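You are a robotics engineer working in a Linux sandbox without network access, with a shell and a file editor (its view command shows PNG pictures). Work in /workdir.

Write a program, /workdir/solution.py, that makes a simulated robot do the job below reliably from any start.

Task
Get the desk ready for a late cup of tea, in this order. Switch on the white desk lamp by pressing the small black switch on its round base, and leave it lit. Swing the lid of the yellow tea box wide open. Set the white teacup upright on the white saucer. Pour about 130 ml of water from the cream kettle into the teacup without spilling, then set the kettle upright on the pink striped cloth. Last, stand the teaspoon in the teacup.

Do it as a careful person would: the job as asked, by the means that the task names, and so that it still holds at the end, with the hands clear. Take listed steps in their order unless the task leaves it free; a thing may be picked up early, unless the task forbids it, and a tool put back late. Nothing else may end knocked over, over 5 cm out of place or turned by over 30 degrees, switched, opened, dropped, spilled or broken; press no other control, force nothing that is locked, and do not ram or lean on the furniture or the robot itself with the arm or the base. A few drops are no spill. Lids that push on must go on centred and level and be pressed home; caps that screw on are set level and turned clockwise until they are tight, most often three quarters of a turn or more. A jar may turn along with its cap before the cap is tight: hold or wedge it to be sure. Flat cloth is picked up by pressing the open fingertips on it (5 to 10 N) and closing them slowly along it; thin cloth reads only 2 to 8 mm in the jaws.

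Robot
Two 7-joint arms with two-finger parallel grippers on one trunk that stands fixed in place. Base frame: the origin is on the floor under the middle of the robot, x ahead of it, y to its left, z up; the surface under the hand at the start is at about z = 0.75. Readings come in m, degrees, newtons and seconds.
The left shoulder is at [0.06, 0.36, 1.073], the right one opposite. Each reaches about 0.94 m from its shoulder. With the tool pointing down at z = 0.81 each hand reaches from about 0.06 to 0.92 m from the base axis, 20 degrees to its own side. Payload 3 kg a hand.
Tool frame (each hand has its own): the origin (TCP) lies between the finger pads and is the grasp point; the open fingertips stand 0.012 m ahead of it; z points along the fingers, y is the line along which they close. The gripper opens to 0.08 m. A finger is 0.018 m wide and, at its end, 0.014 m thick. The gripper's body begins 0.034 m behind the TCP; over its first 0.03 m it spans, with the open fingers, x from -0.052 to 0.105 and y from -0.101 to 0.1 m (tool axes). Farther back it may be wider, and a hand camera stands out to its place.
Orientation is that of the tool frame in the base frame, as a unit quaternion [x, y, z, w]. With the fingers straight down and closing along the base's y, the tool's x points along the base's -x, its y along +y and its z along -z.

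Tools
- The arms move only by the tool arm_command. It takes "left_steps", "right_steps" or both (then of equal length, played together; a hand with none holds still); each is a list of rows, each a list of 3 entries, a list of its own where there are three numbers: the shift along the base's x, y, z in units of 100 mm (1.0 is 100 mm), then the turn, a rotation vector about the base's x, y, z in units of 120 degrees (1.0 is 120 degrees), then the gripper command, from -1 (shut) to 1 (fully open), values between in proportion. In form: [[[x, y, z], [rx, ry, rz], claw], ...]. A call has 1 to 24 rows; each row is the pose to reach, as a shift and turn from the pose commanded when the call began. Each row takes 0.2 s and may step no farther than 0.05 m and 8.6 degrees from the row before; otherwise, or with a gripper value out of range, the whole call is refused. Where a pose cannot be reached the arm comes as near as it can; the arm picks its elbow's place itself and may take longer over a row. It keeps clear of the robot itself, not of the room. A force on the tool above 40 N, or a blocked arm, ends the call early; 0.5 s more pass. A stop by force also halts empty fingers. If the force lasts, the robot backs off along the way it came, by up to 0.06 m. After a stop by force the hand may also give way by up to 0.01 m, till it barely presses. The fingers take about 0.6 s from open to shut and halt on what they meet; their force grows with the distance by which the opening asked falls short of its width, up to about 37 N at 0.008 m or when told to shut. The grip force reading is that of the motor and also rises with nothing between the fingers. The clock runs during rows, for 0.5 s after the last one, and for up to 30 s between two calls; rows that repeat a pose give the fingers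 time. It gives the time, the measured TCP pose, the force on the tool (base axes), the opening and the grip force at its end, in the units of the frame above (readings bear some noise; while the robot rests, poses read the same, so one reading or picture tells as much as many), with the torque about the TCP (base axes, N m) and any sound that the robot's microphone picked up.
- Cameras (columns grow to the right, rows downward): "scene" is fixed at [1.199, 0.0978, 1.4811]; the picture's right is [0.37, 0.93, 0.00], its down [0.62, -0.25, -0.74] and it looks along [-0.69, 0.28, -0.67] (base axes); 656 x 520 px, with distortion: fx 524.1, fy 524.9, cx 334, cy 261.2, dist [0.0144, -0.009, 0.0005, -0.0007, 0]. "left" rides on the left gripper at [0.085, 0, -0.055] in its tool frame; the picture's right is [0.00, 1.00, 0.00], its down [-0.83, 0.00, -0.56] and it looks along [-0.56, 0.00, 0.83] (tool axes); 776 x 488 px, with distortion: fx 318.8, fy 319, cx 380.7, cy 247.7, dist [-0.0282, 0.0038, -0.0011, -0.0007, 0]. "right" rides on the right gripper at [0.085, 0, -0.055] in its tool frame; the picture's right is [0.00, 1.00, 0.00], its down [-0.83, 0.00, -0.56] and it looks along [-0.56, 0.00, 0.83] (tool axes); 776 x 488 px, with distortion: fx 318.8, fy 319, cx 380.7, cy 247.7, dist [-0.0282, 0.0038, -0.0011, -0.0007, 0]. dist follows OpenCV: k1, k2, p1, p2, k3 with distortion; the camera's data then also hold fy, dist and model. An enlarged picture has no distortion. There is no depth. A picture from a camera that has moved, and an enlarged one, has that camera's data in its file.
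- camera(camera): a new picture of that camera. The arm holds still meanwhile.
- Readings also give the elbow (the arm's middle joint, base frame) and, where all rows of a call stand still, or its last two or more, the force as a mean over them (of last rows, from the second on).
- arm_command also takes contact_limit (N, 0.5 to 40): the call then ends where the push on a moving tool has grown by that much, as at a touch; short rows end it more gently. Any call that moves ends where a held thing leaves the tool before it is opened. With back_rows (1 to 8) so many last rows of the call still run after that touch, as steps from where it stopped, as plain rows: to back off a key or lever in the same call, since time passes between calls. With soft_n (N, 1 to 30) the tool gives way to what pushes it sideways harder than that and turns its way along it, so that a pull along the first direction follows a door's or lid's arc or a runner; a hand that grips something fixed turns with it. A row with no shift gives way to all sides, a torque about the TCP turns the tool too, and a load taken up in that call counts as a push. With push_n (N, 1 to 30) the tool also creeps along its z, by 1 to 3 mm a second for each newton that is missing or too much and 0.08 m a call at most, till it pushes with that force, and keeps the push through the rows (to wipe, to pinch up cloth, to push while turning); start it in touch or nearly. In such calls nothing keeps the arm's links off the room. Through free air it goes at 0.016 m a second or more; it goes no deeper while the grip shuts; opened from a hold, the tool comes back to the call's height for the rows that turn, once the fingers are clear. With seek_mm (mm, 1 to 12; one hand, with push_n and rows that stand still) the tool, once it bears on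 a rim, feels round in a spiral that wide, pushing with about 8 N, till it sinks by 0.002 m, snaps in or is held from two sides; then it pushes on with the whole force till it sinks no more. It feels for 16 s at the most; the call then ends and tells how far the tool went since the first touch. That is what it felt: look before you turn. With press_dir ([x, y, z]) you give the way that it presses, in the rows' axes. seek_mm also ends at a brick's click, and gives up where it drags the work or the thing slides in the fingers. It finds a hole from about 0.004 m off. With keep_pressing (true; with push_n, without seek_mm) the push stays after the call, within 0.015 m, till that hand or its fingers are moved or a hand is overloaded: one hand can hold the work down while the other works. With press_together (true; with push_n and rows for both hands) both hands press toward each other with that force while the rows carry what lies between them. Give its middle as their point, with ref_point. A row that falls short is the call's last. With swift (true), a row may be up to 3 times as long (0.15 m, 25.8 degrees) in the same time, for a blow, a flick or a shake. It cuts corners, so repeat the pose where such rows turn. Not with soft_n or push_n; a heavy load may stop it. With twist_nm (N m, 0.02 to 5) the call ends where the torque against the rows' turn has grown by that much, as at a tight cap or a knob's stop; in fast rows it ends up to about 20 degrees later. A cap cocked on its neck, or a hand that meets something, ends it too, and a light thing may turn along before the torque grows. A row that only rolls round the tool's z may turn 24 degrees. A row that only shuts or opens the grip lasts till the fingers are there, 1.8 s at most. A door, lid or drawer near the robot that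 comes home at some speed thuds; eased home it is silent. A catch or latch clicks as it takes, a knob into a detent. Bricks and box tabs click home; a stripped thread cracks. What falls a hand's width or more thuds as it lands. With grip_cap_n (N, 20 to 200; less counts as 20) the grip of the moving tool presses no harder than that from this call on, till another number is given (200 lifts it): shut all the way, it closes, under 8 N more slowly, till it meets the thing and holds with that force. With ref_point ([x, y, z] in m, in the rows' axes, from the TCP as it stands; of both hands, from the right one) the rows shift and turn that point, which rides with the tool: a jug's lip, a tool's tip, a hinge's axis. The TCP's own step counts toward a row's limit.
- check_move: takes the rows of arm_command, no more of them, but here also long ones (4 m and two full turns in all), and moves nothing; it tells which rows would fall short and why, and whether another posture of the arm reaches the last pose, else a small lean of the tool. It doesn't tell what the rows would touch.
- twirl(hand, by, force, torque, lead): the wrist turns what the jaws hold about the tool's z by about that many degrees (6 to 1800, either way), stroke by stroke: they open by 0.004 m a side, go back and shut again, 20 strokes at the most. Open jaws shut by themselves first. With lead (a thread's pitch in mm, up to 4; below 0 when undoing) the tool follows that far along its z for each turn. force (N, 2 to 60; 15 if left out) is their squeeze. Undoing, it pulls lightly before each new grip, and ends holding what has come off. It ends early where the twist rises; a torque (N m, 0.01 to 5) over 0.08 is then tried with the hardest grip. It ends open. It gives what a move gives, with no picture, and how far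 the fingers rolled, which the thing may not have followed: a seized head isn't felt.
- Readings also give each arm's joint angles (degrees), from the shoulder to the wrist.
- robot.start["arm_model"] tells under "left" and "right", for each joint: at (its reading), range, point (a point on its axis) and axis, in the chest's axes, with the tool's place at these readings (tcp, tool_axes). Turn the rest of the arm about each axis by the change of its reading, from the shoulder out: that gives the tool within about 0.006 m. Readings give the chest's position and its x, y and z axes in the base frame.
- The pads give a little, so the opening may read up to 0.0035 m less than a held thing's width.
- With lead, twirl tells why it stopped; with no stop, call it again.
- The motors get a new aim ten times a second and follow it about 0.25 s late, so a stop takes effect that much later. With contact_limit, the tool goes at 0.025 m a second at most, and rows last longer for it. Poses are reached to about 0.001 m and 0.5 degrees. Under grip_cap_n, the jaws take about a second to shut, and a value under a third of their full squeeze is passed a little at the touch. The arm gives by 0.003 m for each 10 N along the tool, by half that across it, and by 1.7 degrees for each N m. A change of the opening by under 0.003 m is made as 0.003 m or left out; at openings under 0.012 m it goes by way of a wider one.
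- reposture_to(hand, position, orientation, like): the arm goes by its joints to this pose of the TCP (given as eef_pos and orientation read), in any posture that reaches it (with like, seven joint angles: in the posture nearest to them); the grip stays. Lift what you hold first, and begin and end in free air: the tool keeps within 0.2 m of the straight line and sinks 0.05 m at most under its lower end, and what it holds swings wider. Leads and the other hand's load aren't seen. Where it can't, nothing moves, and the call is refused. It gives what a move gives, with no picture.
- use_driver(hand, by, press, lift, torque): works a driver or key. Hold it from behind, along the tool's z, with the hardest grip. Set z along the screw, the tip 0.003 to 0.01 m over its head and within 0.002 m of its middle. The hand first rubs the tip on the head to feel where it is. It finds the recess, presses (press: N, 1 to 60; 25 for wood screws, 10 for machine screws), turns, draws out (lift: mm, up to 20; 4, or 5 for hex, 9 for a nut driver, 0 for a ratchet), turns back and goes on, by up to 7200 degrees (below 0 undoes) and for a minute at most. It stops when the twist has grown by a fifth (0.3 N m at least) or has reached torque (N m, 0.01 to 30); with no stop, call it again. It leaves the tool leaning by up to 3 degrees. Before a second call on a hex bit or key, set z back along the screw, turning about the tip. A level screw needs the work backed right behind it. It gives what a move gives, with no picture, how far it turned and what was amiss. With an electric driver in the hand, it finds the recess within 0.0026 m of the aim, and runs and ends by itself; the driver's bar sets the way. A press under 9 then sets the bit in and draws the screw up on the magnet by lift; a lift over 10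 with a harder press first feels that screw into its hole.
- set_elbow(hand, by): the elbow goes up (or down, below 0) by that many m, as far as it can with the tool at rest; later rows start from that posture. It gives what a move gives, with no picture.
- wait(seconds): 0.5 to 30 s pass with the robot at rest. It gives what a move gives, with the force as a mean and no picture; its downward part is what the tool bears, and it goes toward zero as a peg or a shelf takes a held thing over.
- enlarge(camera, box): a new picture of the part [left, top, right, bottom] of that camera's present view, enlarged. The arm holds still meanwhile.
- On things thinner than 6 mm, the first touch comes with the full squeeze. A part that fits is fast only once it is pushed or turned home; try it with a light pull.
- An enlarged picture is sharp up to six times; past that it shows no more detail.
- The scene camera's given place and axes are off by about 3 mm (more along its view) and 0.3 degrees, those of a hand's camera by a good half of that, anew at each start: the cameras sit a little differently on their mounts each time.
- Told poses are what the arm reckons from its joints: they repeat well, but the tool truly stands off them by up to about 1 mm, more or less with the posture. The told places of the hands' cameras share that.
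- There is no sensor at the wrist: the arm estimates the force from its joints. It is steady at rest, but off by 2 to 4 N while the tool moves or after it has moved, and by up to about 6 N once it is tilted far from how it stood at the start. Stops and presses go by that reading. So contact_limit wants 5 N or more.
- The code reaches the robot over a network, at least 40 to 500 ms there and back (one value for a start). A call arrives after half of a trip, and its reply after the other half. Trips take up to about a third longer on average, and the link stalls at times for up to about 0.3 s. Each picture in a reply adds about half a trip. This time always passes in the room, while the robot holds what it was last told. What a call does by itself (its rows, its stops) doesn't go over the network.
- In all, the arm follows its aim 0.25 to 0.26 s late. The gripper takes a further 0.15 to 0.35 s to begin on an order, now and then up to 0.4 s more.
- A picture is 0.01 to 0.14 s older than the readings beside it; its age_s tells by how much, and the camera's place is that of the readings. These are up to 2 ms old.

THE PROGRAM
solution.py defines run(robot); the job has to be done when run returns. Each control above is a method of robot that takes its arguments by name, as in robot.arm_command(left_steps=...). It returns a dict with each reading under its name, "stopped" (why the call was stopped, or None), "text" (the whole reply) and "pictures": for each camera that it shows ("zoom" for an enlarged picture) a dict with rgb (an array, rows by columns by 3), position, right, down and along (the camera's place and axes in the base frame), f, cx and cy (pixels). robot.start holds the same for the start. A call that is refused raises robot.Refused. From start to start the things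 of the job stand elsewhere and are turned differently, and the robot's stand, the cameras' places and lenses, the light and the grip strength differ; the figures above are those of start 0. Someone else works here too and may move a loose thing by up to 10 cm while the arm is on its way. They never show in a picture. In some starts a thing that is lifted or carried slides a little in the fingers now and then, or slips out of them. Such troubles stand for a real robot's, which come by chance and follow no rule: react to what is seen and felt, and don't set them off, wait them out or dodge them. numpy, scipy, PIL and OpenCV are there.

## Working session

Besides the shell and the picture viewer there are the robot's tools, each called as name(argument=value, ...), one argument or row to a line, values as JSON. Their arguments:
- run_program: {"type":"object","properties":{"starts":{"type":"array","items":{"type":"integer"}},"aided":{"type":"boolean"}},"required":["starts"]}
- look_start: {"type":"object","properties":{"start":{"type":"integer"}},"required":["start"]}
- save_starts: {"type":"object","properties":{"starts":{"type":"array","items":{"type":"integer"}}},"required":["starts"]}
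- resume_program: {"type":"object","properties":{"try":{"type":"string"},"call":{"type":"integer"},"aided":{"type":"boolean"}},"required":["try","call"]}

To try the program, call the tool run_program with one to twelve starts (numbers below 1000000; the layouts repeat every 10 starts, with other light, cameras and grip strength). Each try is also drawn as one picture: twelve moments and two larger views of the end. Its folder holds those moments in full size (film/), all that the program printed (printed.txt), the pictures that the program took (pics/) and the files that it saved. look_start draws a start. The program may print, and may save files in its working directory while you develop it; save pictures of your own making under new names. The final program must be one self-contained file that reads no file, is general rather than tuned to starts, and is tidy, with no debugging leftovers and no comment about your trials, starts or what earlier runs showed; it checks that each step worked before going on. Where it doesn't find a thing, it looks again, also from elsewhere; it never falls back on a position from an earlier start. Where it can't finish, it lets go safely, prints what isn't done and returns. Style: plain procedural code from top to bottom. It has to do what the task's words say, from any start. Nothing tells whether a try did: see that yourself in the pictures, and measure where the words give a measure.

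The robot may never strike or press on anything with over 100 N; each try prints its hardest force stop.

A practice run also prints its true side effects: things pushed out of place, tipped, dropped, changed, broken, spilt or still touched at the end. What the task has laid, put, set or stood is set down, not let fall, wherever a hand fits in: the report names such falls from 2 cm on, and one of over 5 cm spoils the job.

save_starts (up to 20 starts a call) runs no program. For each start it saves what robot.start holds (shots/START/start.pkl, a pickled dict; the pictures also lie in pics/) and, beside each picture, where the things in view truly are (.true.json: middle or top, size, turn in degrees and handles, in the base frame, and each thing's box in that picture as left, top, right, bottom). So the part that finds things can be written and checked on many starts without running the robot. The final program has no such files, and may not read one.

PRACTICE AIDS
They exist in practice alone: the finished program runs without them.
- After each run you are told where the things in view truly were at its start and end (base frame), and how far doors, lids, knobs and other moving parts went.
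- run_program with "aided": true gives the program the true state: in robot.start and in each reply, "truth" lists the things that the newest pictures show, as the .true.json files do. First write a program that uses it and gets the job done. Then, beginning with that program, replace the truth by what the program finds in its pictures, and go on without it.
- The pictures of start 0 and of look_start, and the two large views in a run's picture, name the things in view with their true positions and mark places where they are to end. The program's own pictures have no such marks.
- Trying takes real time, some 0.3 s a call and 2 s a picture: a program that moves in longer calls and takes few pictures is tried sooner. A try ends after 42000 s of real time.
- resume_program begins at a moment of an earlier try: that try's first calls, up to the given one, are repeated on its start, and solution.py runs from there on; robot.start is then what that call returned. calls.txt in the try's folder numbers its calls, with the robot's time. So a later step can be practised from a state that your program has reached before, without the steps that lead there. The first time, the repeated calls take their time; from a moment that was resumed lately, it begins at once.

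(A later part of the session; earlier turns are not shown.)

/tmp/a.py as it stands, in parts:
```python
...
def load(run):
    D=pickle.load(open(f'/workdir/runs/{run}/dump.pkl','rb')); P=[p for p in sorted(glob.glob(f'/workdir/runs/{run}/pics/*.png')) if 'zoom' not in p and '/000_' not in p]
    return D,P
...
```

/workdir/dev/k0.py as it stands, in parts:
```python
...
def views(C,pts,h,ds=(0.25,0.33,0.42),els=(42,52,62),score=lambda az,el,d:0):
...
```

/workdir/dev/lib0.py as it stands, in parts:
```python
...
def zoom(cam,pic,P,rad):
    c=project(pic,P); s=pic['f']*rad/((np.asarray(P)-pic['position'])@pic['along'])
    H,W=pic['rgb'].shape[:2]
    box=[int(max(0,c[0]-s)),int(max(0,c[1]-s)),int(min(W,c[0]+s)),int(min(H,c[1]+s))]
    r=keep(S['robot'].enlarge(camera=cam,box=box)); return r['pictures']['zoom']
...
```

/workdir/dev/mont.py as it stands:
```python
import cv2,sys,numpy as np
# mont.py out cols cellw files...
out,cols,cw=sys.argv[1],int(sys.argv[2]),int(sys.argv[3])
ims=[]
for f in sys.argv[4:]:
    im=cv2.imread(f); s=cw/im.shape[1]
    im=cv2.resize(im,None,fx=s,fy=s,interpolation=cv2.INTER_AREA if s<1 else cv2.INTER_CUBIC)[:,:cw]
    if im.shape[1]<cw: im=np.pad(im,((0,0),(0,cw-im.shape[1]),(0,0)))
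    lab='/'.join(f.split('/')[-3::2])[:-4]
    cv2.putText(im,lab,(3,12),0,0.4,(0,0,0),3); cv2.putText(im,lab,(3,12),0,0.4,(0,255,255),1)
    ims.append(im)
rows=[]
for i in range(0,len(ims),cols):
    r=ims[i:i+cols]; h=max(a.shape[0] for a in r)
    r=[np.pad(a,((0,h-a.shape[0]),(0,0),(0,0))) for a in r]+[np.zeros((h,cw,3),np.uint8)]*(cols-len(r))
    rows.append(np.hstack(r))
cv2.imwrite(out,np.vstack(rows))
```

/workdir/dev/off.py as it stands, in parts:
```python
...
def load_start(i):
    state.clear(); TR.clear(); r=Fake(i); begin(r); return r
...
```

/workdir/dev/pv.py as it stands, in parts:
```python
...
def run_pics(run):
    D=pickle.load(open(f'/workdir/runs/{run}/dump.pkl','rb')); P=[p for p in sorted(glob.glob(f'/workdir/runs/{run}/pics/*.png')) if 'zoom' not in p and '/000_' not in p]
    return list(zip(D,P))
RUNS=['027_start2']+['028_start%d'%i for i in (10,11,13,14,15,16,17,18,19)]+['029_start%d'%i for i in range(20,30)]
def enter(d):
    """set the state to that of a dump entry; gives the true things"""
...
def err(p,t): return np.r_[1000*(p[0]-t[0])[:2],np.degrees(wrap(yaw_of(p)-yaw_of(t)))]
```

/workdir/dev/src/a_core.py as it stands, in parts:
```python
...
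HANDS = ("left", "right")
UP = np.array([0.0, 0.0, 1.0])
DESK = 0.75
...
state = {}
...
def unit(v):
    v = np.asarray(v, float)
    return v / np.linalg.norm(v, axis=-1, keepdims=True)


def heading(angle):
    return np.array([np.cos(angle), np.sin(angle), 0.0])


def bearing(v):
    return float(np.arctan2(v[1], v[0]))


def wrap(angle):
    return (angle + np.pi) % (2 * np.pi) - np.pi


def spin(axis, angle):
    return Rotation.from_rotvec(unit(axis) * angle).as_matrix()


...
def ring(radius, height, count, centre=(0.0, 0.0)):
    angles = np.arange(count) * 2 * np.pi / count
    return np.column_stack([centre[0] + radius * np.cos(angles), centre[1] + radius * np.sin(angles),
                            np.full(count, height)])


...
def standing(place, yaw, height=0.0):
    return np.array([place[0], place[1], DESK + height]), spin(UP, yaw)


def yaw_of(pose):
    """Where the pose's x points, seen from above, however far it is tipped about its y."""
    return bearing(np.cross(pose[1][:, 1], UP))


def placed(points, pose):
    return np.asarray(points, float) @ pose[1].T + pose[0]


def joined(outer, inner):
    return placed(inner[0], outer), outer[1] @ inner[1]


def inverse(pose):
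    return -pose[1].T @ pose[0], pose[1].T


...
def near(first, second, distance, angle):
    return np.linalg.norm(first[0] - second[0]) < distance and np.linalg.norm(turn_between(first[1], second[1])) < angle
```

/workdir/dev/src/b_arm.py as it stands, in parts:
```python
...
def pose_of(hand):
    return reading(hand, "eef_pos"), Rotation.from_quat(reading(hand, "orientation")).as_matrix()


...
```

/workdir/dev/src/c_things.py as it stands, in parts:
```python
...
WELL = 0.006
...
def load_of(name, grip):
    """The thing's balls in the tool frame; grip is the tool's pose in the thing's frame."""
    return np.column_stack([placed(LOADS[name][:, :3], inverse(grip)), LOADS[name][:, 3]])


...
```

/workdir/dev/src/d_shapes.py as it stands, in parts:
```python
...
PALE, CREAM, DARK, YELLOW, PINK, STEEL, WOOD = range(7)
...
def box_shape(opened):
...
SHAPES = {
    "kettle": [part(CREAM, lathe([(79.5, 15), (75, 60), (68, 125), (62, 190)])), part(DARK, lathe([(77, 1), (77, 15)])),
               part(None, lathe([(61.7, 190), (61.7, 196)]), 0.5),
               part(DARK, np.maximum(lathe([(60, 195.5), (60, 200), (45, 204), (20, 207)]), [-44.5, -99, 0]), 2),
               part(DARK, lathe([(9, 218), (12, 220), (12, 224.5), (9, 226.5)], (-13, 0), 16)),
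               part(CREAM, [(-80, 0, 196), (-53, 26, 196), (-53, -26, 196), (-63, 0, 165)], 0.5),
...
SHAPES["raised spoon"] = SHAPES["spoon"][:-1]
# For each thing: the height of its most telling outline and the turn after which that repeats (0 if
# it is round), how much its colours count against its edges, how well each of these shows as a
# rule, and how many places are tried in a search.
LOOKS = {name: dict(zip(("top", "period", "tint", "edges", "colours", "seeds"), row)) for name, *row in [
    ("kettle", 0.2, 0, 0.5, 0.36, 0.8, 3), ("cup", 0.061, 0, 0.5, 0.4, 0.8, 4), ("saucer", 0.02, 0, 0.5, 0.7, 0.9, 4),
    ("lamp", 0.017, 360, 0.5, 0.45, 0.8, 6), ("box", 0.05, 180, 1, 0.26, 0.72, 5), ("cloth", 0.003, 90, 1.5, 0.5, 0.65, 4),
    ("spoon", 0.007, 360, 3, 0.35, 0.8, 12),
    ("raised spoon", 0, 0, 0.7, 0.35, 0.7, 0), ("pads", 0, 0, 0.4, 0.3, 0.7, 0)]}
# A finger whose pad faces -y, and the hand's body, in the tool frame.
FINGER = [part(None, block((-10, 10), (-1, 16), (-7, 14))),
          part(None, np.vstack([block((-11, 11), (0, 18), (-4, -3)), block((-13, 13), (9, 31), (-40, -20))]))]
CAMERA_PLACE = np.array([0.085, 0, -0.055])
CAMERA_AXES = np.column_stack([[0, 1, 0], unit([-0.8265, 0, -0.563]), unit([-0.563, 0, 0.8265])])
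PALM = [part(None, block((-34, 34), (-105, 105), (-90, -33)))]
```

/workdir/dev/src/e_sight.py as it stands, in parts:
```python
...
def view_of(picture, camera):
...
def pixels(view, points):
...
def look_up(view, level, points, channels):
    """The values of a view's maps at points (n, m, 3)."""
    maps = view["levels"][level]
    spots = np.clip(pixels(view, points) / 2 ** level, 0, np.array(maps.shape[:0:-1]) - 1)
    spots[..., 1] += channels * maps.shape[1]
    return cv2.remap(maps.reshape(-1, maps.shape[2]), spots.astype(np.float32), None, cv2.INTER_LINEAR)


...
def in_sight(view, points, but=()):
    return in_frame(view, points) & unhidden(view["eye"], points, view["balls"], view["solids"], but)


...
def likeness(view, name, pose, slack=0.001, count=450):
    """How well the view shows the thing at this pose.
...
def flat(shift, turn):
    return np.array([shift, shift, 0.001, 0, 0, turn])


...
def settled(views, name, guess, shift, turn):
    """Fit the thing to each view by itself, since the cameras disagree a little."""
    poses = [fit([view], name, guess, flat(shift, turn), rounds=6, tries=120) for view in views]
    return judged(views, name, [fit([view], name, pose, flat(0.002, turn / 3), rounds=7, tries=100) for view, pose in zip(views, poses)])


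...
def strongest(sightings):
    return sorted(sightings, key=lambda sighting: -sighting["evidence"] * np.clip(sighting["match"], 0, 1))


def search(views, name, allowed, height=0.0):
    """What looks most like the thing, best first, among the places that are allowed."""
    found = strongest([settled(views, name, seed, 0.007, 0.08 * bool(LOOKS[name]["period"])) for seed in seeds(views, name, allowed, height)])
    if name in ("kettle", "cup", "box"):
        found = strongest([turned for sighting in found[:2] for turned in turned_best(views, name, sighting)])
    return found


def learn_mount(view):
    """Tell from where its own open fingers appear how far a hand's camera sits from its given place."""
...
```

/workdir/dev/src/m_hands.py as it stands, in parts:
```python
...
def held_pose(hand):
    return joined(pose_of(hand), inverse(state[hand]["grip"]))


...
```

View /workdir/view/a.png

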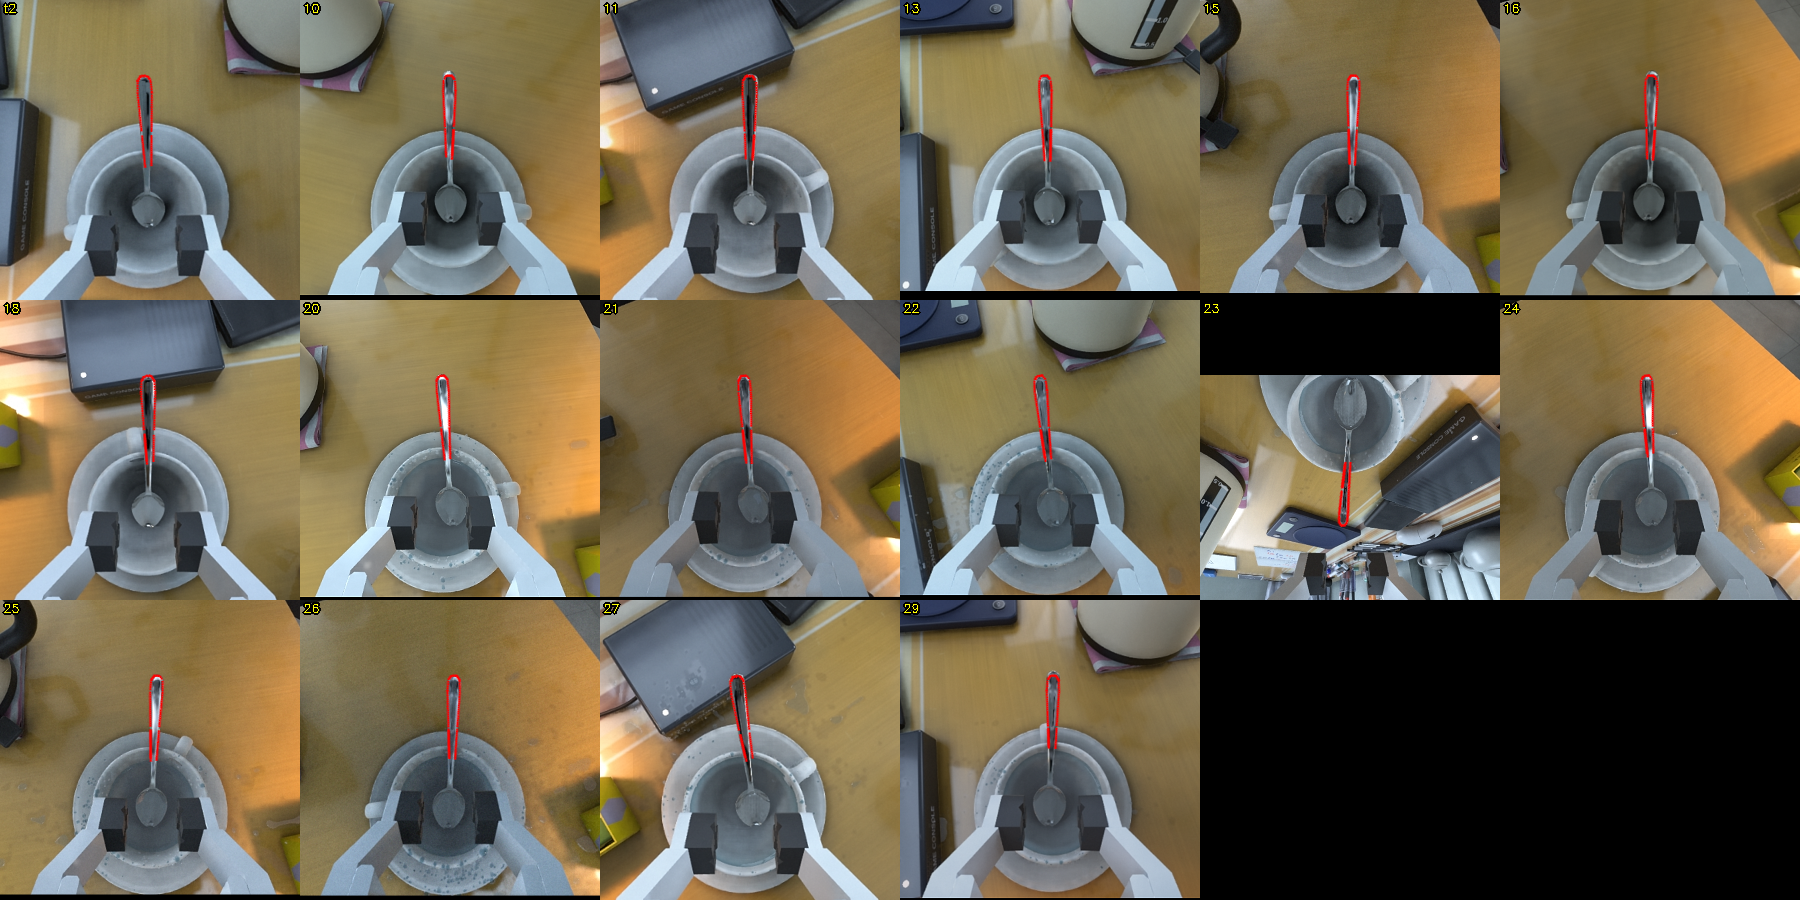

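```bash
cd /workdir; cat > dev/src/f_look.py <<'X'


# ---------------------------------------------------------------- looking

THINGS = ("kettle", "cup", "saucer", "lamp", "box", "cloth", "spoon")
# How far a thing tends to slip in the fingers, along and about the tool's axes.
SLIPS = {"cup": np.array([0.003, 0.001, 0.005, 0.03, 0.14, 0.04]), "kettle": np.array([0.003, 0.001, 0.003, 0.05, 0.05, 0.03])}


def look(camera):
    return view_of(state["robot"].camera(camera=camera)["pictures"][camera], camera)


def within(place, distance):
    return lambda places: np.linalg.norm((places - place)[..., :2], axis=-1) < distance


def keep(name, pose):
    """Note where a thing stands. A cup in the saucer and a kettle on the cloth stand a little higher."""
    under, height = {"cup": ("saucer", WELL), "kettle": ("cloth", 0.003)}.get(name, (None, 0))
    on_it = under in state["things"] and within(pose[0], 0.03)(state["things"][under][0])
    state["things"][name] = standing(pose[0], yaw_of(pose), height * on_it)


def is_plain(name, sighting):
    return sighting["match"] > LOOKS[name]["least"] and sighting["seen"] > 0.2


def likeliest(name, sightings):
    """The strongest sighting. It counts less where it is far from before, turned otherwise, or was proved wrong."""
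    before = state["things"].get(name)
    for sighting in sightings:
        pose = sighting["pose"]
        sighting["evidence"] *= 0.5 ** sum(within(place, 0.025)(pose[0]) for place in state["misses"][name])
        if before:
            sighting["evidence"] *= 1 - (0.25 if name == "box" else 0.06) * min(1, abs(wrap(yaw_of(pose) - yaw_of(before))) / 0.6)
            sighting["evidence"] *= 1 if within(before[0], 0.13)(pose[0]) else 0.5
    return strongest(sightings)[0]


def locate(views, name, needed):
    """Find a thing in the views and note its place. Tells whether it was seen."""
    before = state["things"].get(name)
    found = [settled(views, name, before, 0.005, 0.05)] if before else []
    if needed or not found:
        found += search(views, name, within(np.zeros(3), 1.2), before[0][2] - DESK if before else 0)
    elif found[0]["seen"] > 0.3 and not is_plain(name, found[0]):
        found += search(views, name, within(before[0], 0.13))
    sighting = likeliest(name, found) if found else None
    if not sighting or not is_plain(name, sighting):
        return False
    pose, exact = sighting["pose"], state["exact"].get(name)
    if exact and within(exact[0], 0.012)(pose[0]):
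        pose = exact if name in ("kettle", "box", "lamp", "spoon") and near(exact, pose, 0.02, 0.2) else (exact[0], pose[1])
    keep(name, pose)
    return True


def take_stock(views, needed):
    """Bring the places of all things up to date. Gives those that are needed and were not seen."""
    state["views"], held = views, [state[hand]["holds"] for hand in HANDS]
    seen = [name for name in THINGS if name not in held and locate(views, name, name in needed)]
    return [name for name in needed if name not in seen]


def look_closely(name, hand):
    """Place a thing exactly, by the camera of a hand that is near it. Tells whether it was there."""
    thought, view = state["things"][name], look(hand)
    found = [settled([view], name, thought, shift, turn) for shift, turn in ((0.002, 0.02), (0.006, 0.07), (0.012, 0.12))]
    sighting = likeliest(name, found + search([view], name, within(thought[0], 0.13), thought[0][2] - DESK))
    if sighting["match"] < 0.5 or sighting["seen"] < 0.2:
        state["misses"][name].append(thought[0])
        return False
    # From above, a cup's handle hardly shows.
    keep(name, (sighting["pose"][0], thought[1]) if name == "cup" else sighting["pose"])
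    state["exact"][name] = state["things"][name]
    return True


def look_at_load(hand):
    """See how the thing sits in the fingers. Tells whether it has slipped."""
    arm, view, thought = state[hand], look(hand), held_pose(hand)
    name, grip = arm["holds"], arm["grip"]
    poses = [fit([view], name, thought, size * SLIPS[name], grip, rounds=12) for size in (0.5, 0.5, 1, 1, 2, 2, 3)]
    poses = [fit([view], name, pose, 0.3 * SLIPS[name], grip, rounds=8) for pose in poses]
    (match, _, _), pose = max(((likeness(view, name, pose), pose) for pose in poses), key=lambda pair: pair[0][2])
    slipped = match > 0.6 and not near(pose, thought, 0.006, 0.08)
    if slipped or (match > 0.6 and name == "kettle"):
        arm["grip"] = joined(inverse(pose), pose_of(hand))
        arm["load"] = load_of(name, arm["grip"])
    return slipped


def desk_is_bare(points):
    """Whether each of these points of the desk shows as plain wood in one of the latest views."""
    points = np.reshape(points, (-1, 3))
    wood = [in_sight(view, points) * look_up(view, 1, points[None], DIRECTIONS + WOOD)[0] for view in state["views"]]
    return bool((np.max(wood, axis=0) > 0.5).all())


def warmth(points):
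    """How warm the light is at these points, in each of the latest views that shows them."""
    values = []
    for view in state["views"]:
        columns, rows = np.clip(np.round(pixels(view, points)).astype(int), 0, view["size"] - 1).T
        values.append(np.where(in_sight(view, points), view["tones"][rows, columns] @ [0, 1, -1], np.nan))
    return np.array(values)


def note_darkness():
    pool = placed(np.vstack([ring(radius, 0, int(400 * radius), (0.3, 0)) for radius in (0.04, 0.08, 0.12, 0.16)]), state["things"]["lamp"])
    state["darkness"] = pool, warmth(pool)


def lamp_is_lit():
    pool, before = state["darkness"]
    return np.nanmedian(warmth(pool) - before) > 0.1


def lid_angle(hand):
    """How far the box's lid stands open."""
    view, angles, evidence = look(hand), np.radians(np.arange(0, 121, 12)), []
    for angle in angles:
        SHAPES["box"] = box_shape(angle)
        evidence.append(settled([view], "box", state["things"]["box"], 0.004, 0.03)["evidence"])
    SHAPES["box"] = box_shape(angles[np.argmax(evidence)])
    return angles[np.argmax(evidence)]


def spoon_stands(hand):
    """Whether the spoon's handle is seen leaning out of the cup."""
    view, cup = look(hand), state["things"]["cup"][0]
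    del state["things"]["spoon"]
    for yaw in np.radians(np.arange(0, 360, 12)):
        leaning = joined((cup, spin(UP, yaw)), (np.array([-0.036, 0, 0.05]), spin([0, 1, 0], np.radians(44))))
        pose = fit([view], "raised spoon", leaning, np.array([0.003, 0.003, 0.003, 0.15, 0.04, 0.06]), rounds=8)
        match, share, _ = likeness(view, "raised spoon", pose)
        if match > 0.6 and share > 0.2:
            return True
    return False
X
python3 - <<'X'
p='/workdir/dev/src/d_shapes.py'; s=open(p).read()
a=s.index("# For each thing: the height"); b=s.index("# A finger whose pad")
s=s[:a]+'''# For each thing: the height of its most telling outline and the turn after which that repeats (0 if
# it is round), how much its colours count against its edges, how well each of these shows as a
# rule, how many places are tried in a search, and the least match that is believed.
LOOKS = {name: dict(zip(("top", "period", "tint", "edges", "colours", "seeds", "least"), row)) for name, *row in [
    ("kettle", 0.2, 0, 0.5, 0.36, 0.8, 3, 0.55),
    ("cup", 0.061, 0, 0.5, 0.4, 0.8, 4, 0.55),
    ("saucer", 0.02, 0, 0.5, 0.7, 0.9, 4, 0.5),
    ("lamp", 0.017, 360, 0.5, 0.45, 0.8, 6, 0.55),
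    ("box", 0.05, 180, 1, 0.26, 0.72, 5, 0.55),
    ("cloth", 0.003, 90, 1.5, 0.5, 0.65, 4, 0.5),
    ("spoon", 0.007, 360, 3, 0.35, 0.8, 12, 0.42),
    ("raised spoon", 0, 0, 0.7, 0.35, 0.7, 0, 0),
    ("pads", 0, 0, 0.4, 0.3, 0.7, 0, 0)]}
'''+s[b:]
open(p,'w').write(s)
X
cat > dev/tsurv.py <<'X'
import os; os.environ['STUB']='0'
exec(open('/workdir/dev/pv.py').read())
# track things through all 'home' triples of the recorded runs
_jl=judged
out=[]
for run in RUNS[int(sys.argv[1])::2]:
    r=load_start(int(run.split('start')[1])); A=run_pics(run); state['things']={}; state['misses']={n:[] for n in THINGS}; state['exact']={}
    for h in HANDS: learn_mount(view_of(r.start['pictures'][h],h))
    L=[x for x in A if x[0]['tag']=='home']
    for k in range(0,len(L),3):
        V=[]
        for d,p in L[k:k+3]: T=enter(d); V.append(view_of(load(p),d['cam']))
        if d['truth']['teaspoon']['tilt']>20: T.pop('spoon')
        for n in THINGS:
            if n not in T: continue
            state['things']=dict(T); state['things'][n]=standing(T[n][0]+0.005*heading(k),yaw_of(T[n])+0.03,T[n][0][2]-DESK)
            s=settled(V,n,state['things'][n],0.005,0.05)
            ok=locate(V,n,n in('cup','saucer','cloth','spoon','kettle') and k%2==1)
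            out.append((run[-2:],k//3,n,ok,err(state['things'][n],T[n]),s['match'],s['seen']))
pickle.dump(out,open('/tmp/o%s.pkl'%sys.argv[1],'wb'))
X
cat > dev/tsurv.sh <<'X'
cd /workdir; export OMP_NUM_THREADS=1; python3 dev/tsurv.py 0 & python3 dev/tsurv.py 1; wait
python3 - <<'Y'
import pickle,numpy as np
np.set_printoptions(precision=2,suppress=True,linewidth=200)
O=pickle.load(open('/tmp/o0.pkl','rb'))+pickle.load(open('/tmp/o1.pkl','rb'))
for n in dict.fromkeys(o[2] for o in O):
    A=[o for o in O if o[2]==n]; E=np.array([np.hypot(*o[4][:2]) for o in A if o[3]])
    print(n,'seen %d/%d'%(len(E),len(A)),'err',np.percentile(E,[50,90,100]).round(1),'match',np.percentile([o[5] for o in A],[0,5,50]))
    print('    unseen',[(o[0],o[1],round(float(o[5]),2),round(float(o[6]),1)) for o in A if not o[3]][:10])
    print('    off',[(o[0],o[1],o[4].round().astype(int).tolist()) for o in A if o[3] and (np.hypot(*o[4][:2])>10 or (abs(o[4][2])>15 and n not in('saucer','cloth')))][:10])
Y
X
time bash dev/tsurv.sh
```

```text
kettle seen 121/121 err [1.6 4.  5. ] match [0.88 0.98 1.16]
    unseen []
    off []
cup seen 118/121 err [2.8 5.  7.6] match [0.25 0.72 1.03]
    unseen [('28', 3, 0.29, 1.6), ('28', 4, 0.31, 1.6), ('28', 5, 0.25, 1.6)]
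    off [('15', 5, [-3, -2, 18])]
saucer seen 121/121 err [2.4 4.6 5.6] match [0.87 0.91 1.05]
    unseen []
    off []
lamp seen 79/121 err [ 3.5  6.8 11.7] match [0.21 0.23 0.63]
    unseen [('t2', 1, 0.43, 1.0), ('t2', 2, 0.42, 1.0), ('t2', 3, 0.4, 1.0), ('t2', 4, 0.43, 1.0), ('t2', 5, 0.4, 1.0), ('11', 3, 0.54, 1.0), ('11', 4, 0.54, 1.0), ('11', 5, 0.52, 1.0), ('16', 1, 0.44, 1.1), ('16', 2, 0.44, 1.1)]
    off [('28', 0, [3, -11, 0])]
box seen 114/121 err [3.5 6.1 7.9] match [0.42 0.55 0.96]
    unseen [('t2', 2, 0.53, 1.3), ('22', 3, 0.55, 1.3), ('26', 2, 0.46, 1.1), ('13', 1, 0.45, 1.2), ('15', 1, 0.42, 1.5), ('19', 3, 0.55, 1.4), ('19', 4, 1.22, 1.4)]
    off []
cloth seen 99/121 err [2.6 3.7 6.4] match [0.07 0.25 1.27]
    unseen [('t2', 4, 0.4, 0.4), ('11', 4, 0.39, 0.5), ('11', 5, 0.43, 0.5), ('14', 5, 0.45, 0.4), ('16', 4, 0.22, 0.5), ('16', 5, 0.19, 0.5), ('20', 4, 0.36, 0.4), ('20', 5, 0.44, 0.4), ('22', 4, 0.34, 0.5), ('22', 5, 0.27, 0.5)]
    off []
spoon seen 101/105 err [3.6 6.3 9.8] match [0.28 0.48 0.89]
    unseen [('28', 3, 0.29, 1.6), ('28', 4, 0.29, 1.6), ('28', 5, 0.28, 1.6), ('13', 3, 0.35, 1.0)]
    off []
real	7m8.372s
user	13m49.340s
sys	0m3.836s
```

```bash
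cd /workdir; for s in 20 21 23 24 25 26 27 29; do echo -n "$s: "; grep ' tilt [0-9.]* poured' runs/029_start$s/log.txt | tail -7 | awk '{printf "%s:%s(%s) ", $6,$8,$10}'; grep 'bring the kettle to the cup' runs/029_start$s/log.txt | cut -c20-; done; python3 dev/mont.py view/a.png 4 470 $(ls runs/029_start27/pics/*zoom.png | tail -9 | head -8) $(ls runs/029_start24/pics/*zoom.png | tail -9 | head -8)
```

```text
20: 62.5:0(0.0) 65.0:0(1.6) 67.5:0(1.6) 70.0:0(0.0) 72.5:17(6.7) 74.0:70(4.9) 75.5:135(21.2)    plan bring the kettle to the cup left ease 1.00 cost 0.79 nudge 0
21: 65.0:0(0.0) 67.5:0(0.0) 70.0:0(0.0) 72.5:0(1.0) 75.0:29(5.7) 76.5:89(5.8) 78.0:112(5.4)    plan bring the kettle to the cup right ease 0.96 cost 0.18 nudge 0
23: 65.0:0(0.8) 67.5:0(0.0) 70.0:31(7.0) 71.5:45(1.2) 73.0:79(6.3) 74.5:123(5.2) 76.0:149(6.3)    plan bring the kettle to the cup right ease 1.00 cost 0.36 nudge 0
24: 65.0:0(0.0) 67.5:0(0.0) 70.0:0(0.0) 72.5:16(4.7) 74.0:57(6.9) 75.5:97(6.2) 77.0:128(9.3)    plan bring the kettle to the cup right ease 0.74 cost 0.27 nudge 0
25: 65.0:0(0.0) 67.5:0(0.0) 70.0:0(0.0) 72.5:0(2.9) 75.0:29(6.8) 76.5:40(0.0) 78.0:42(0.0)    plan bring the kettle to the cup left ease 1.00 cost 0.47 nudge 0
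26: 70.0:3(0.8) 71.5:2(0.0) 73.0:22(4.0) 74.5:50(4.6) 76.0:87(5.6) 77.5:102(1.1) 79.0:118(2.4)    plan bring the kettle to the cup right ease 1.00 cost 0.30 nudge 0
27: 65.0:0(1.5) 67.5:0(1.3) 70.0:0(0.7) 72.5:0(0.7) 75.0:43(6.1) 76.5:101(5.0) 78.0:117(1.5)    plan bring the kettle to the cup right ease 1.00 cost 0.19 nudge 0
29: 69.0:74(1.5) 70.5:72(0.0) 72.0:75(1.0) 73.5:111(5.8) 75.0:86(0.0) 76.5:98(3.9) 78.0:130(12.0)    plan bring the kettle to the cup right ease 1.00 cost 0.30 nudge 0
```

View /workdir/view/a.png

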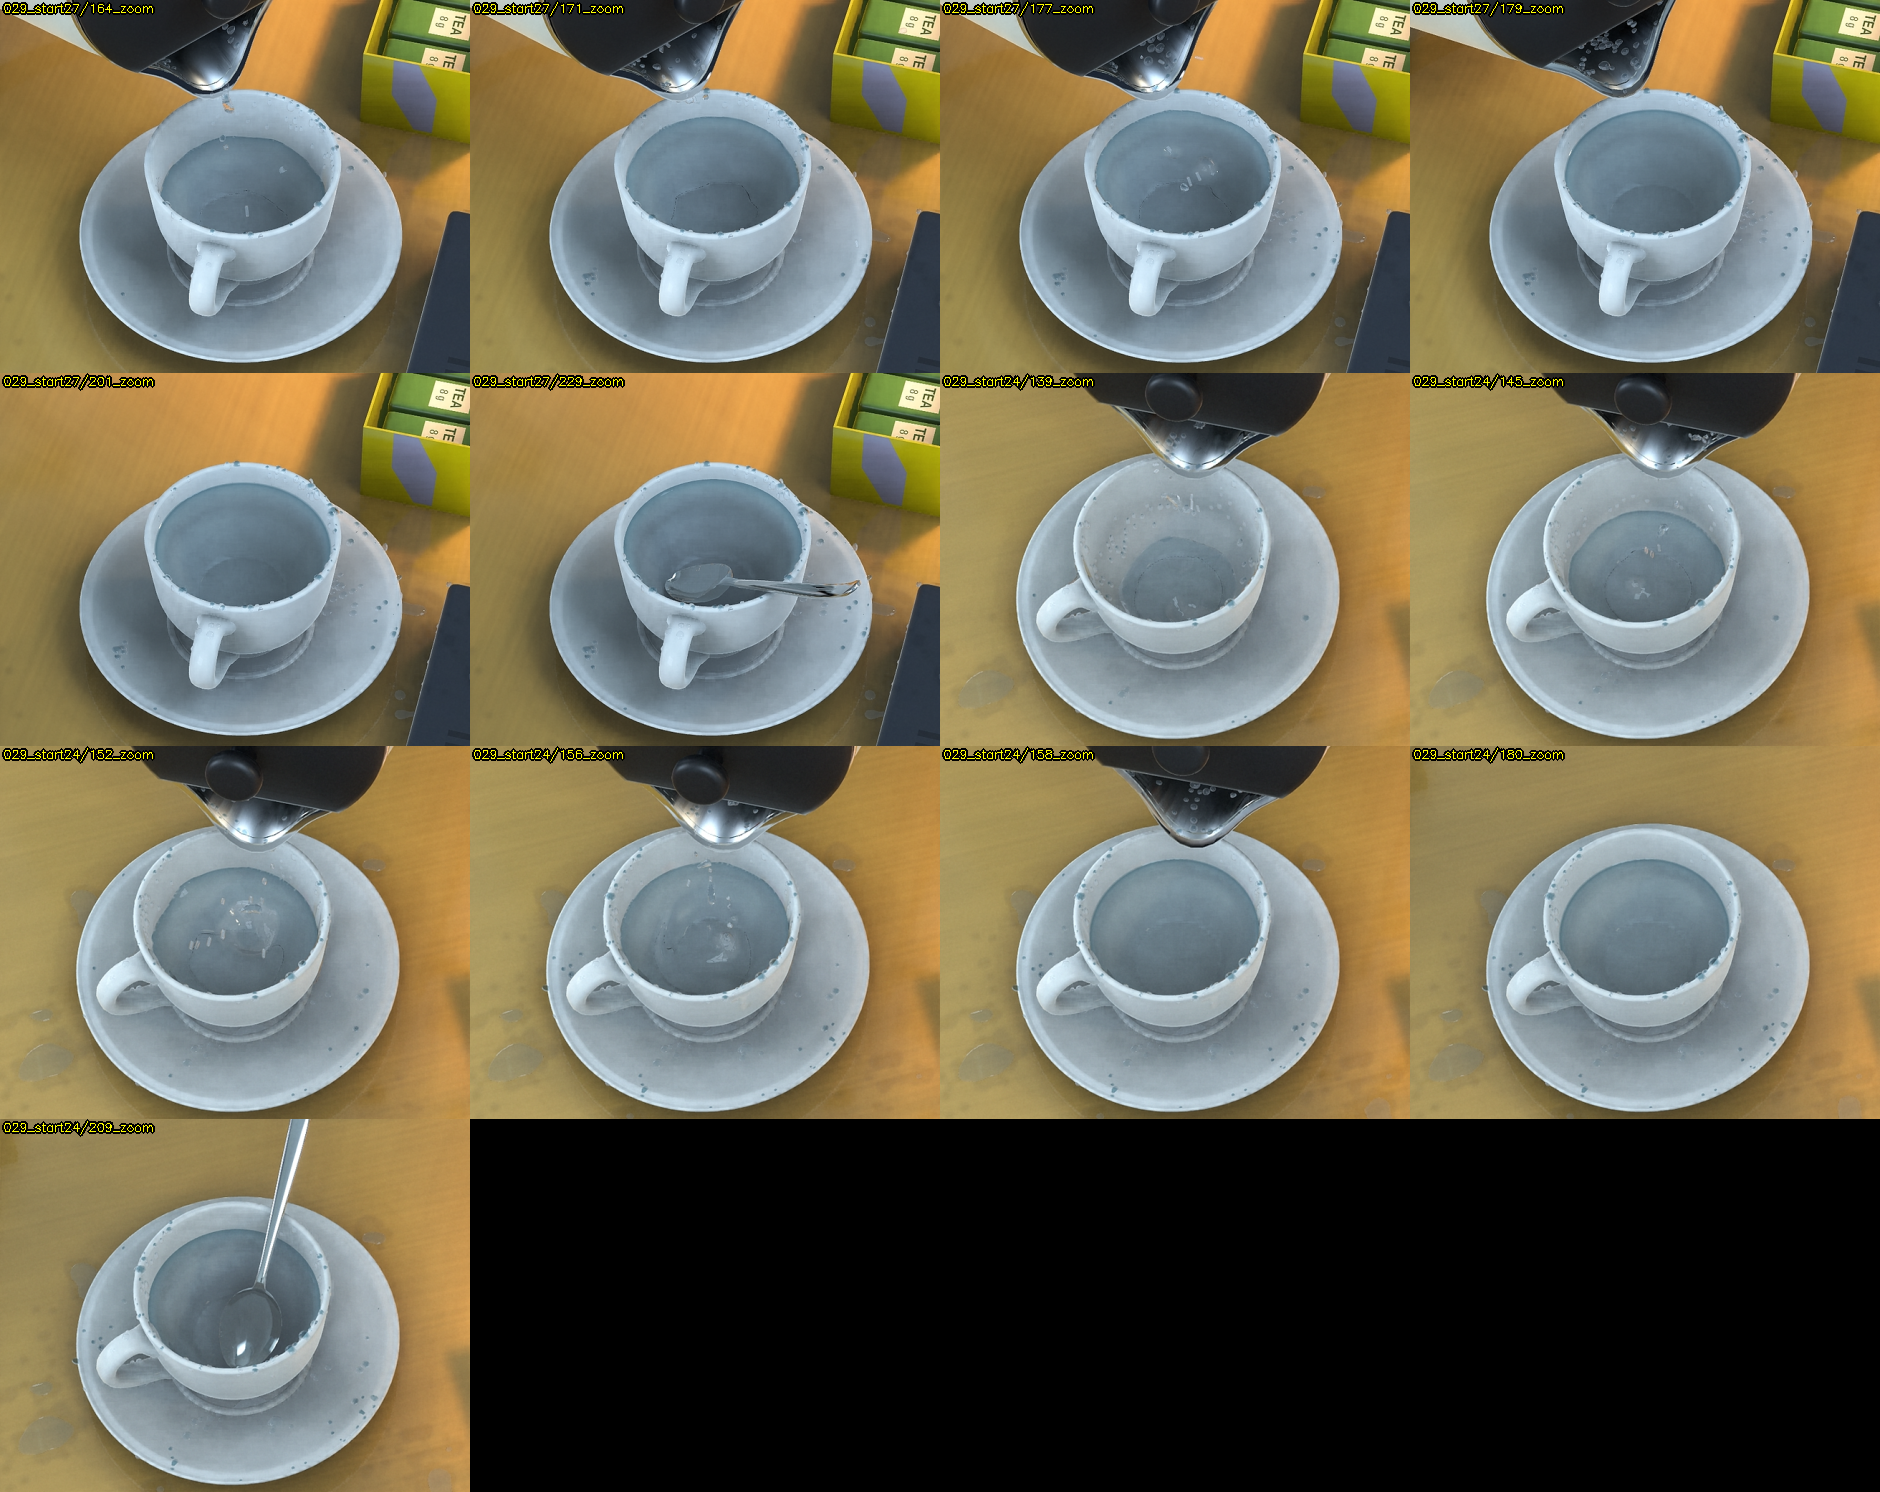

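```bash
cd /workdir; cat > dev/t2.py <<'X'
import os; os.environ['STUB']='0'
exec(open('/workdir/dev/pv.py').read())
INNER=np.array([(4,16),(7,22),(10,26.5),(20,33.2),(30,37),(45,39.2),(62,40.5)])/1000
def strip(view,cup):
    far=bearing(cup[0]-view['eye']); z=np.arange(0.004,0.066,0.0004); r=np.interp(z,*INNER.T)
    P=cup[0]+z[:,None,None]*UP+r[:,None,None]*np.array([heading(far+a) for a in np.linspace(-1.3,1.3,66)])
    return z,pixels(view,P).astype(np.float32)
ims=[]
for s in (20,21,22,23,24,25,26,27,29):
    run='029_start%d'%s; load_start(s); A=run_pics(run); d=[x for x in A if x[0]['tag']=='home'][-4][0]; T=enter(d)
    Z=sorted(glob.glob(f'/workdir/runs/{run}/pics/*zoom.png')); row=[]
    for p in [Z[max(-len(Z),k)] for k in (-8,-7,-6,-5,-4,-3,-2)]:
        pic=load(p); t0=time.time(); v=view_of(pic,'scene'); t1=time.time(); state['things']={'cup':T['cup']}
        if not row:
            pf=load(Z[-2]); vf=view_of(pf,'scene'); F=[fit([vf],'cup',T['cup'],flat(k,0.1),rounds=12) for k in (0.003,0.006,0.01,0.006)]; cup=max(F,key=lambda f:likeness(vf,'cup',f)[2])
            print(s,'el %.0f'%np.degrees(np.arcsin(unit(v['eye']-cup[0])[2])),likeness(vf,'cup',cup).round(2),'view %.2fs'%(t1-t0),pic['rgb'].shape,'px/mm %.1f'%(v['focal'][0]/np.linalg.norm(v['eye']-cup[0])/1000))
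        z,q=strip(v,cup); im=cv2.remap(pic['rgb'][:,:,::-1].copy(),q,None,cv2.INTER_LINEAR)[::-1]; row.append(np.pad(cv2.resize(im,None,fx=2,fy=1.3),((0,4),(0,4),(0,0))))
    ims.append(np.hstack(row))
ims.append(0*ims[0]); cv2.imwrite('view/a.png',np.hstack([np.vstack(ims[:5]),np.vstack(ims[5:])]))
X
python3 dev/t2.py
```

```text
20 el 55 [1.07 1.   0.16] view 0.23s (521, 656, 3) px/mm 3.0
21 el 65 [1.24 1.   0.24] view 0.20s (521, 656, 3) px/mm 2.9
22 el 50 [1.11 1.   0.23] view 0.18s (521, 656, 3) px/mm 3.0
23 el 49 [1.15 1.   0.22] view 0.17s (521, 656, 3) px/mm 2.9
24 el 62 [1.2  1.   0.24] view 0.19s (521, 656, 3) px/mm 2.9
25 el 48 [1.1  1.   0.21] view 0.19s (521, 656, 3) px/mm 2.9
26 el 51 [1.08 1.   0.2 ] view 0.18s (521, 656, 3) px/mm 3.0
27 el 52 [1.13 1.   0.21] view 0.15s (521, 656, 3) px/mm 3.0
29 el 59 [1.19 1.   0.24] view 0.14s (521, 656, 3) px/mm 2.9
```

View /workdir/view/a.png

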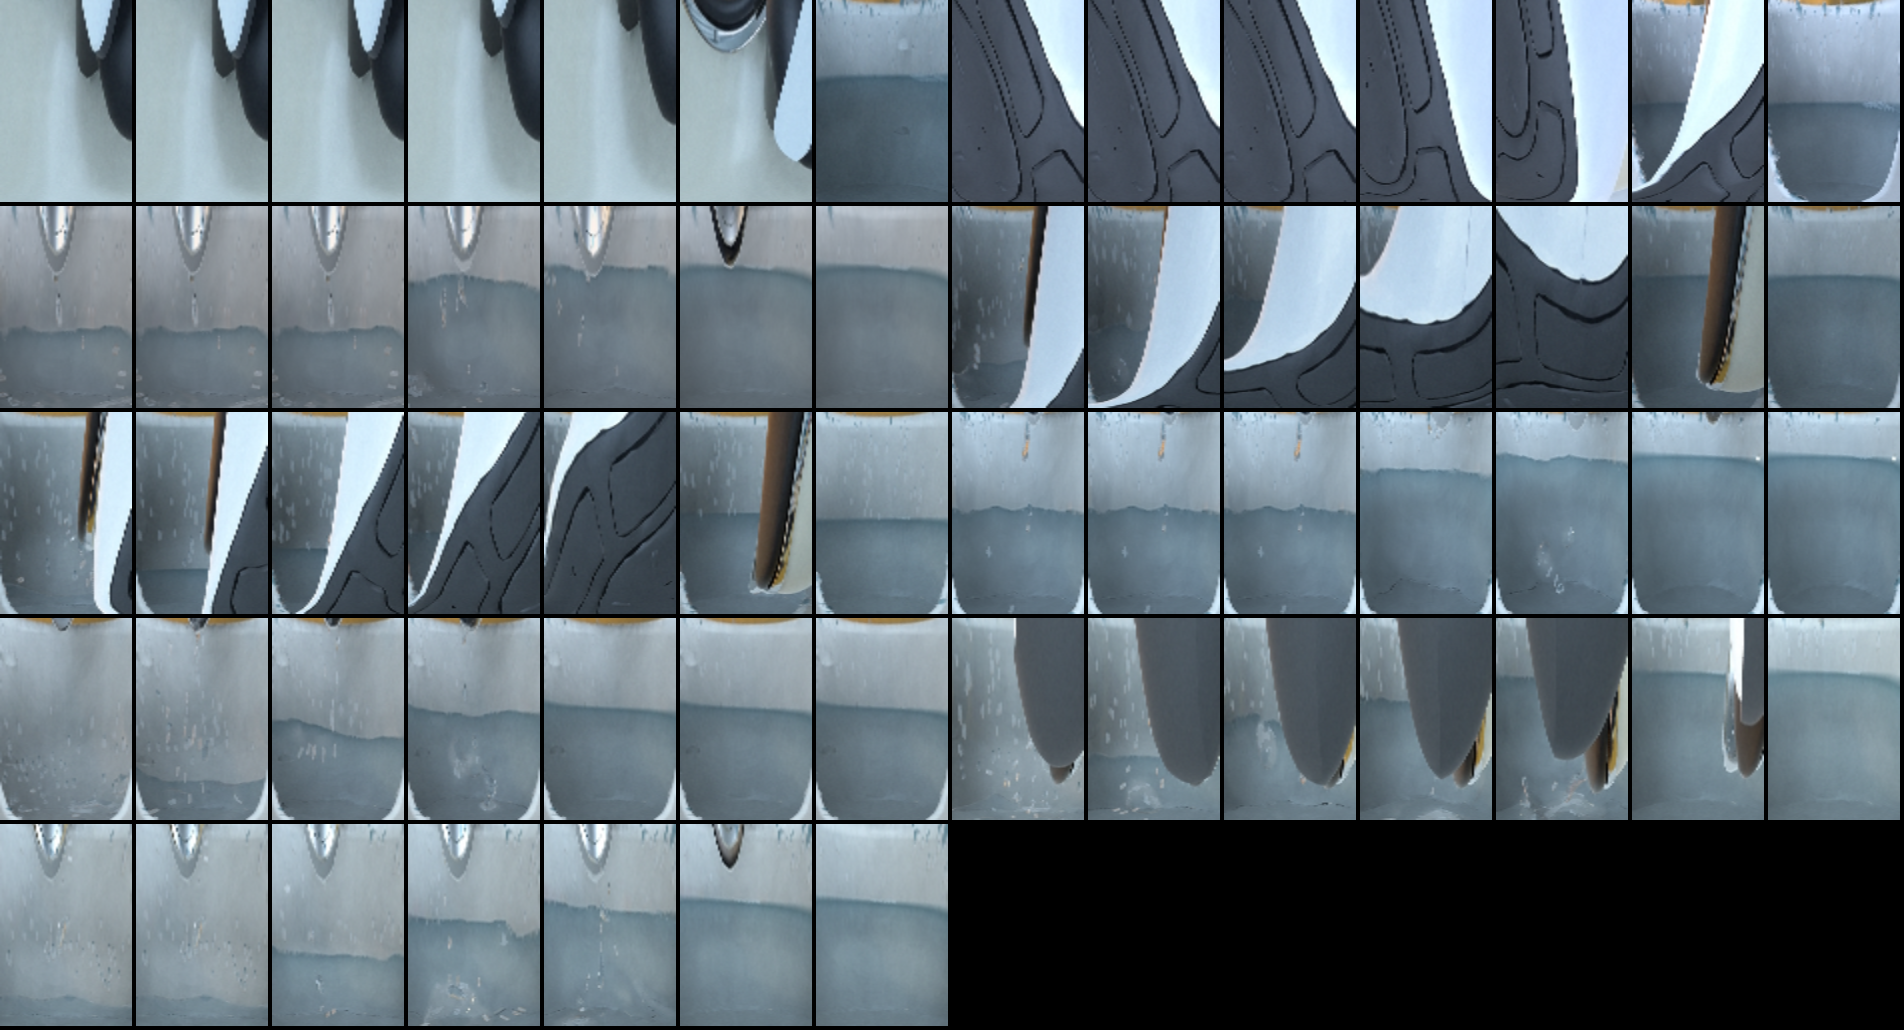

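```bash
cd /workdir; python3 - <<'X'
import json,glob
for f in (sorted(glob.glob('runs/029_start24/pics/*zoom.json'))[0],'runs/029_start24/pics/000_scene.json',sorted(glob.glob('runs/022*/pics/*zoom.json'))[0]): print(f,json.load(open(f)))
X
cat > dev/t2.py <<'X'
import os; os.environ['STUB']='0'
exec(open('/workdir/dev/pv.py').read())
INSIDE=np.array([(4,16),(7,22),(10,26.5),(20,33.2),(30,37),(45,39.2),(62,40.5)])/1000
HEIGHTS=np.arange(0.004,0.06,0.0005)
def far_wall(eye,cup):
    across=np.array([heading(bearing(cup-eye)+a) for a in np.linspace(-1.2,1.2,40)])
    wall=cup+HEIGHTS[:,None,None]*UP+np.interp(HEIGHTS,*INSIDE.T)[:,None,None]*across
    ray=eye-wall; at_rim=wall+ray*((cup[2]+0.062-wall[...,2])/ray[...,2])[...,None]
    return wall,within(cup,0.039)(at_rim)|(HEIGHTS>0.05)[:,None]
def profile(view,cup,w):
    wall,shown=far_wall(view['eye'],cup)
    shade=cv2.remap(view['tones'],pixels(view,wall).astype(np.float32),None,cv2.INTER_LINEAR)@w
    step=np.clip(shade[6:]-shade[:-6],-0.15,0.15); ok=shown[6:]&shown[:-6]
    return HEIGHTS[3:-3],(step*ok).sum(1)/np.maximum(ok.sum(1),10)
for s in (21,23,24,27,20,22,25,26,29):
    run='029_start%d'%s; load_start(s); A=run_pics(run); d=[x for x in A if x[0]['tag']=='home'][-4][0]; T=enter(d)
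    Z=sorted(glob.glob(f'/workdir/runs/{run}/pics/*zoom.png')); state['things']={'cup':T['cup']}
    vf=view_of(load(Z[-2]),'scene'); F=[fit([vf],'cup',T['cup'],flat(k,0.1),rounds=12) for k in (0.003,0.006,0.01,0.006)]; cup=max(F,key=lambda f:likeness(vf,'cup',f)[2])
    V=[view_of(load(p),'scene') for p in (Z[:-1][-8:] if s in (21,23,24,27) else Z[-2:-1])]
    for w in ([0,1,-1],[0.5,1,-1],[0,1,-0.3]):
        o=[]
        for v in V:
            z,r=profile(v,cup[0],np.array(w)); k=r.argmax(); o.append('%4.1f %3.0f/%2.0f'%(1000*z[k],1000*r[k],1000*r[abs(z-z[k])>0.006].max()))
        print(s,' | '.join(o))
X
python3 dev/t2.py
```

```text
runs/029_start24/pics/139_zoom.json {'position': [1.0627, -0.356, 1.6937], 'right': [0.2594, 0.9658, 0.0], 'down': [0.7797, -0.2094, -0.59], 'along': [-0.5699, 0.153, -0.8074], 'f': 3117.8, 'cx': 522.6, 'cy': -143.5, 'age_s': 0.094}
runs/029_start24/pics/000_scene.json {'position': [1.0627, -0.356, 1.6937], 'right': [0.2594, 0.9658, 0.0], 'down': [0.7797, -0.2094, -0.59], 'along': [-0.5699, 0.153, -0.8074], 'f': 472.1, 'cx': 334.0, 'cy': 261.2, 'fy': 472.7, 'dist': [0.0144, -0.009, 0.0005, -0.0007, 0], 'model': 'radial', 'age_s': 0.106}
runs/022_start2/pics/077_zoom.json {'position': [1.0388, -0.4675, 1.6597], 'right': [0.4514, 0.8923, 0.0], 'down': [0.704, -0.3561, -0.6145], 'along': [-0.5483, 0.2774, -0.7889], 'f': 2955.9, 'cx': 497.9, 'cy': -89.6, 'age_s': 0.075}
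21 28.0 119/ 6 | 43.5 104/ 5 | 47.0 118/10 | 47.0 138/ 5 | 47.0 138/ 5
21 28.0 147/29 | 43.5 137/33 | 47.0 126/24 | 46.5 150/24 | 46.5 150/18
21 28.0  96/ 4 | 43.5  85/ 3 | 47.0  99/ 8 | 47.0 123/ 3 | 47.0 123/ 3
23 15.0   8/ 5 | 11.0  13/11 | 16.0  75/13 | 29.5  52/25 | 37.0 123/ 8 | 38.5 136/ 3 | 38.5 132/ 4 | 38.5 133/ 4
23 15.0  26/22 | 11.0  31/29 | 16.0 136/34 | 34.0  63/21 | 37.0 146/34 | 38.5 150/20 | 38.5 150/19 | 38.5 150/21
23 15.0   7/ 4 | 11.0   9/ 8 | 16.0  57/ 9 | 29.5  44/19 | 37.0 102/ 7 | 38.5 118/ 2 | 38.5 113/ 3 | 38.5 114/ 2
24 11.0  51/ 8 | 26.0 118/11 | 36.5 109/17 | 40.0 107/12 | 42.0 133/17 | 42.0 132/ 9
24 12.0  90/17 | 25.5 143/27 | 36.0 121/55 | 40.0 129/32 | 42.0 148/25 | 42.0 149/24
24 11.5  39/ 6 | 26.0  94/ 5 | 36.5  93/13 | 39.5  88/ 7 | 42.0 120/13 | 42.0 119/ 6
27 36.0 117/ 9 | 48.0 139/ 3 | 52.0 136/ 5 | 52.0 144/ 3 | 52.0 144/ 3
27 36.0 148/30 | 47.5 150/23 | 52.0 150/24 | 51.5 150/23 | 51.5 150/18
27 36.0  95/ 8 | 48.0 117/ 2 | 52.0 117/ 6 | 52.5 140/ 2 | 52.5 141/ 2
20 42.5 144/ 6
20 41.5 150/24
20 43.0 128/ 4
22 33.5 142/ 5
22 32.5 150/24
22 33.5 125/ 3
25 34.5 132/ 6
25 33.5 150/34
25 34.5 108/ 4
26 44.5 149/ 5
26 43.5 150/19
26 45.0 131/ 4
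29 49.0 144/ 5
29 48.5 150/23
29 49.0 131/ 4
```

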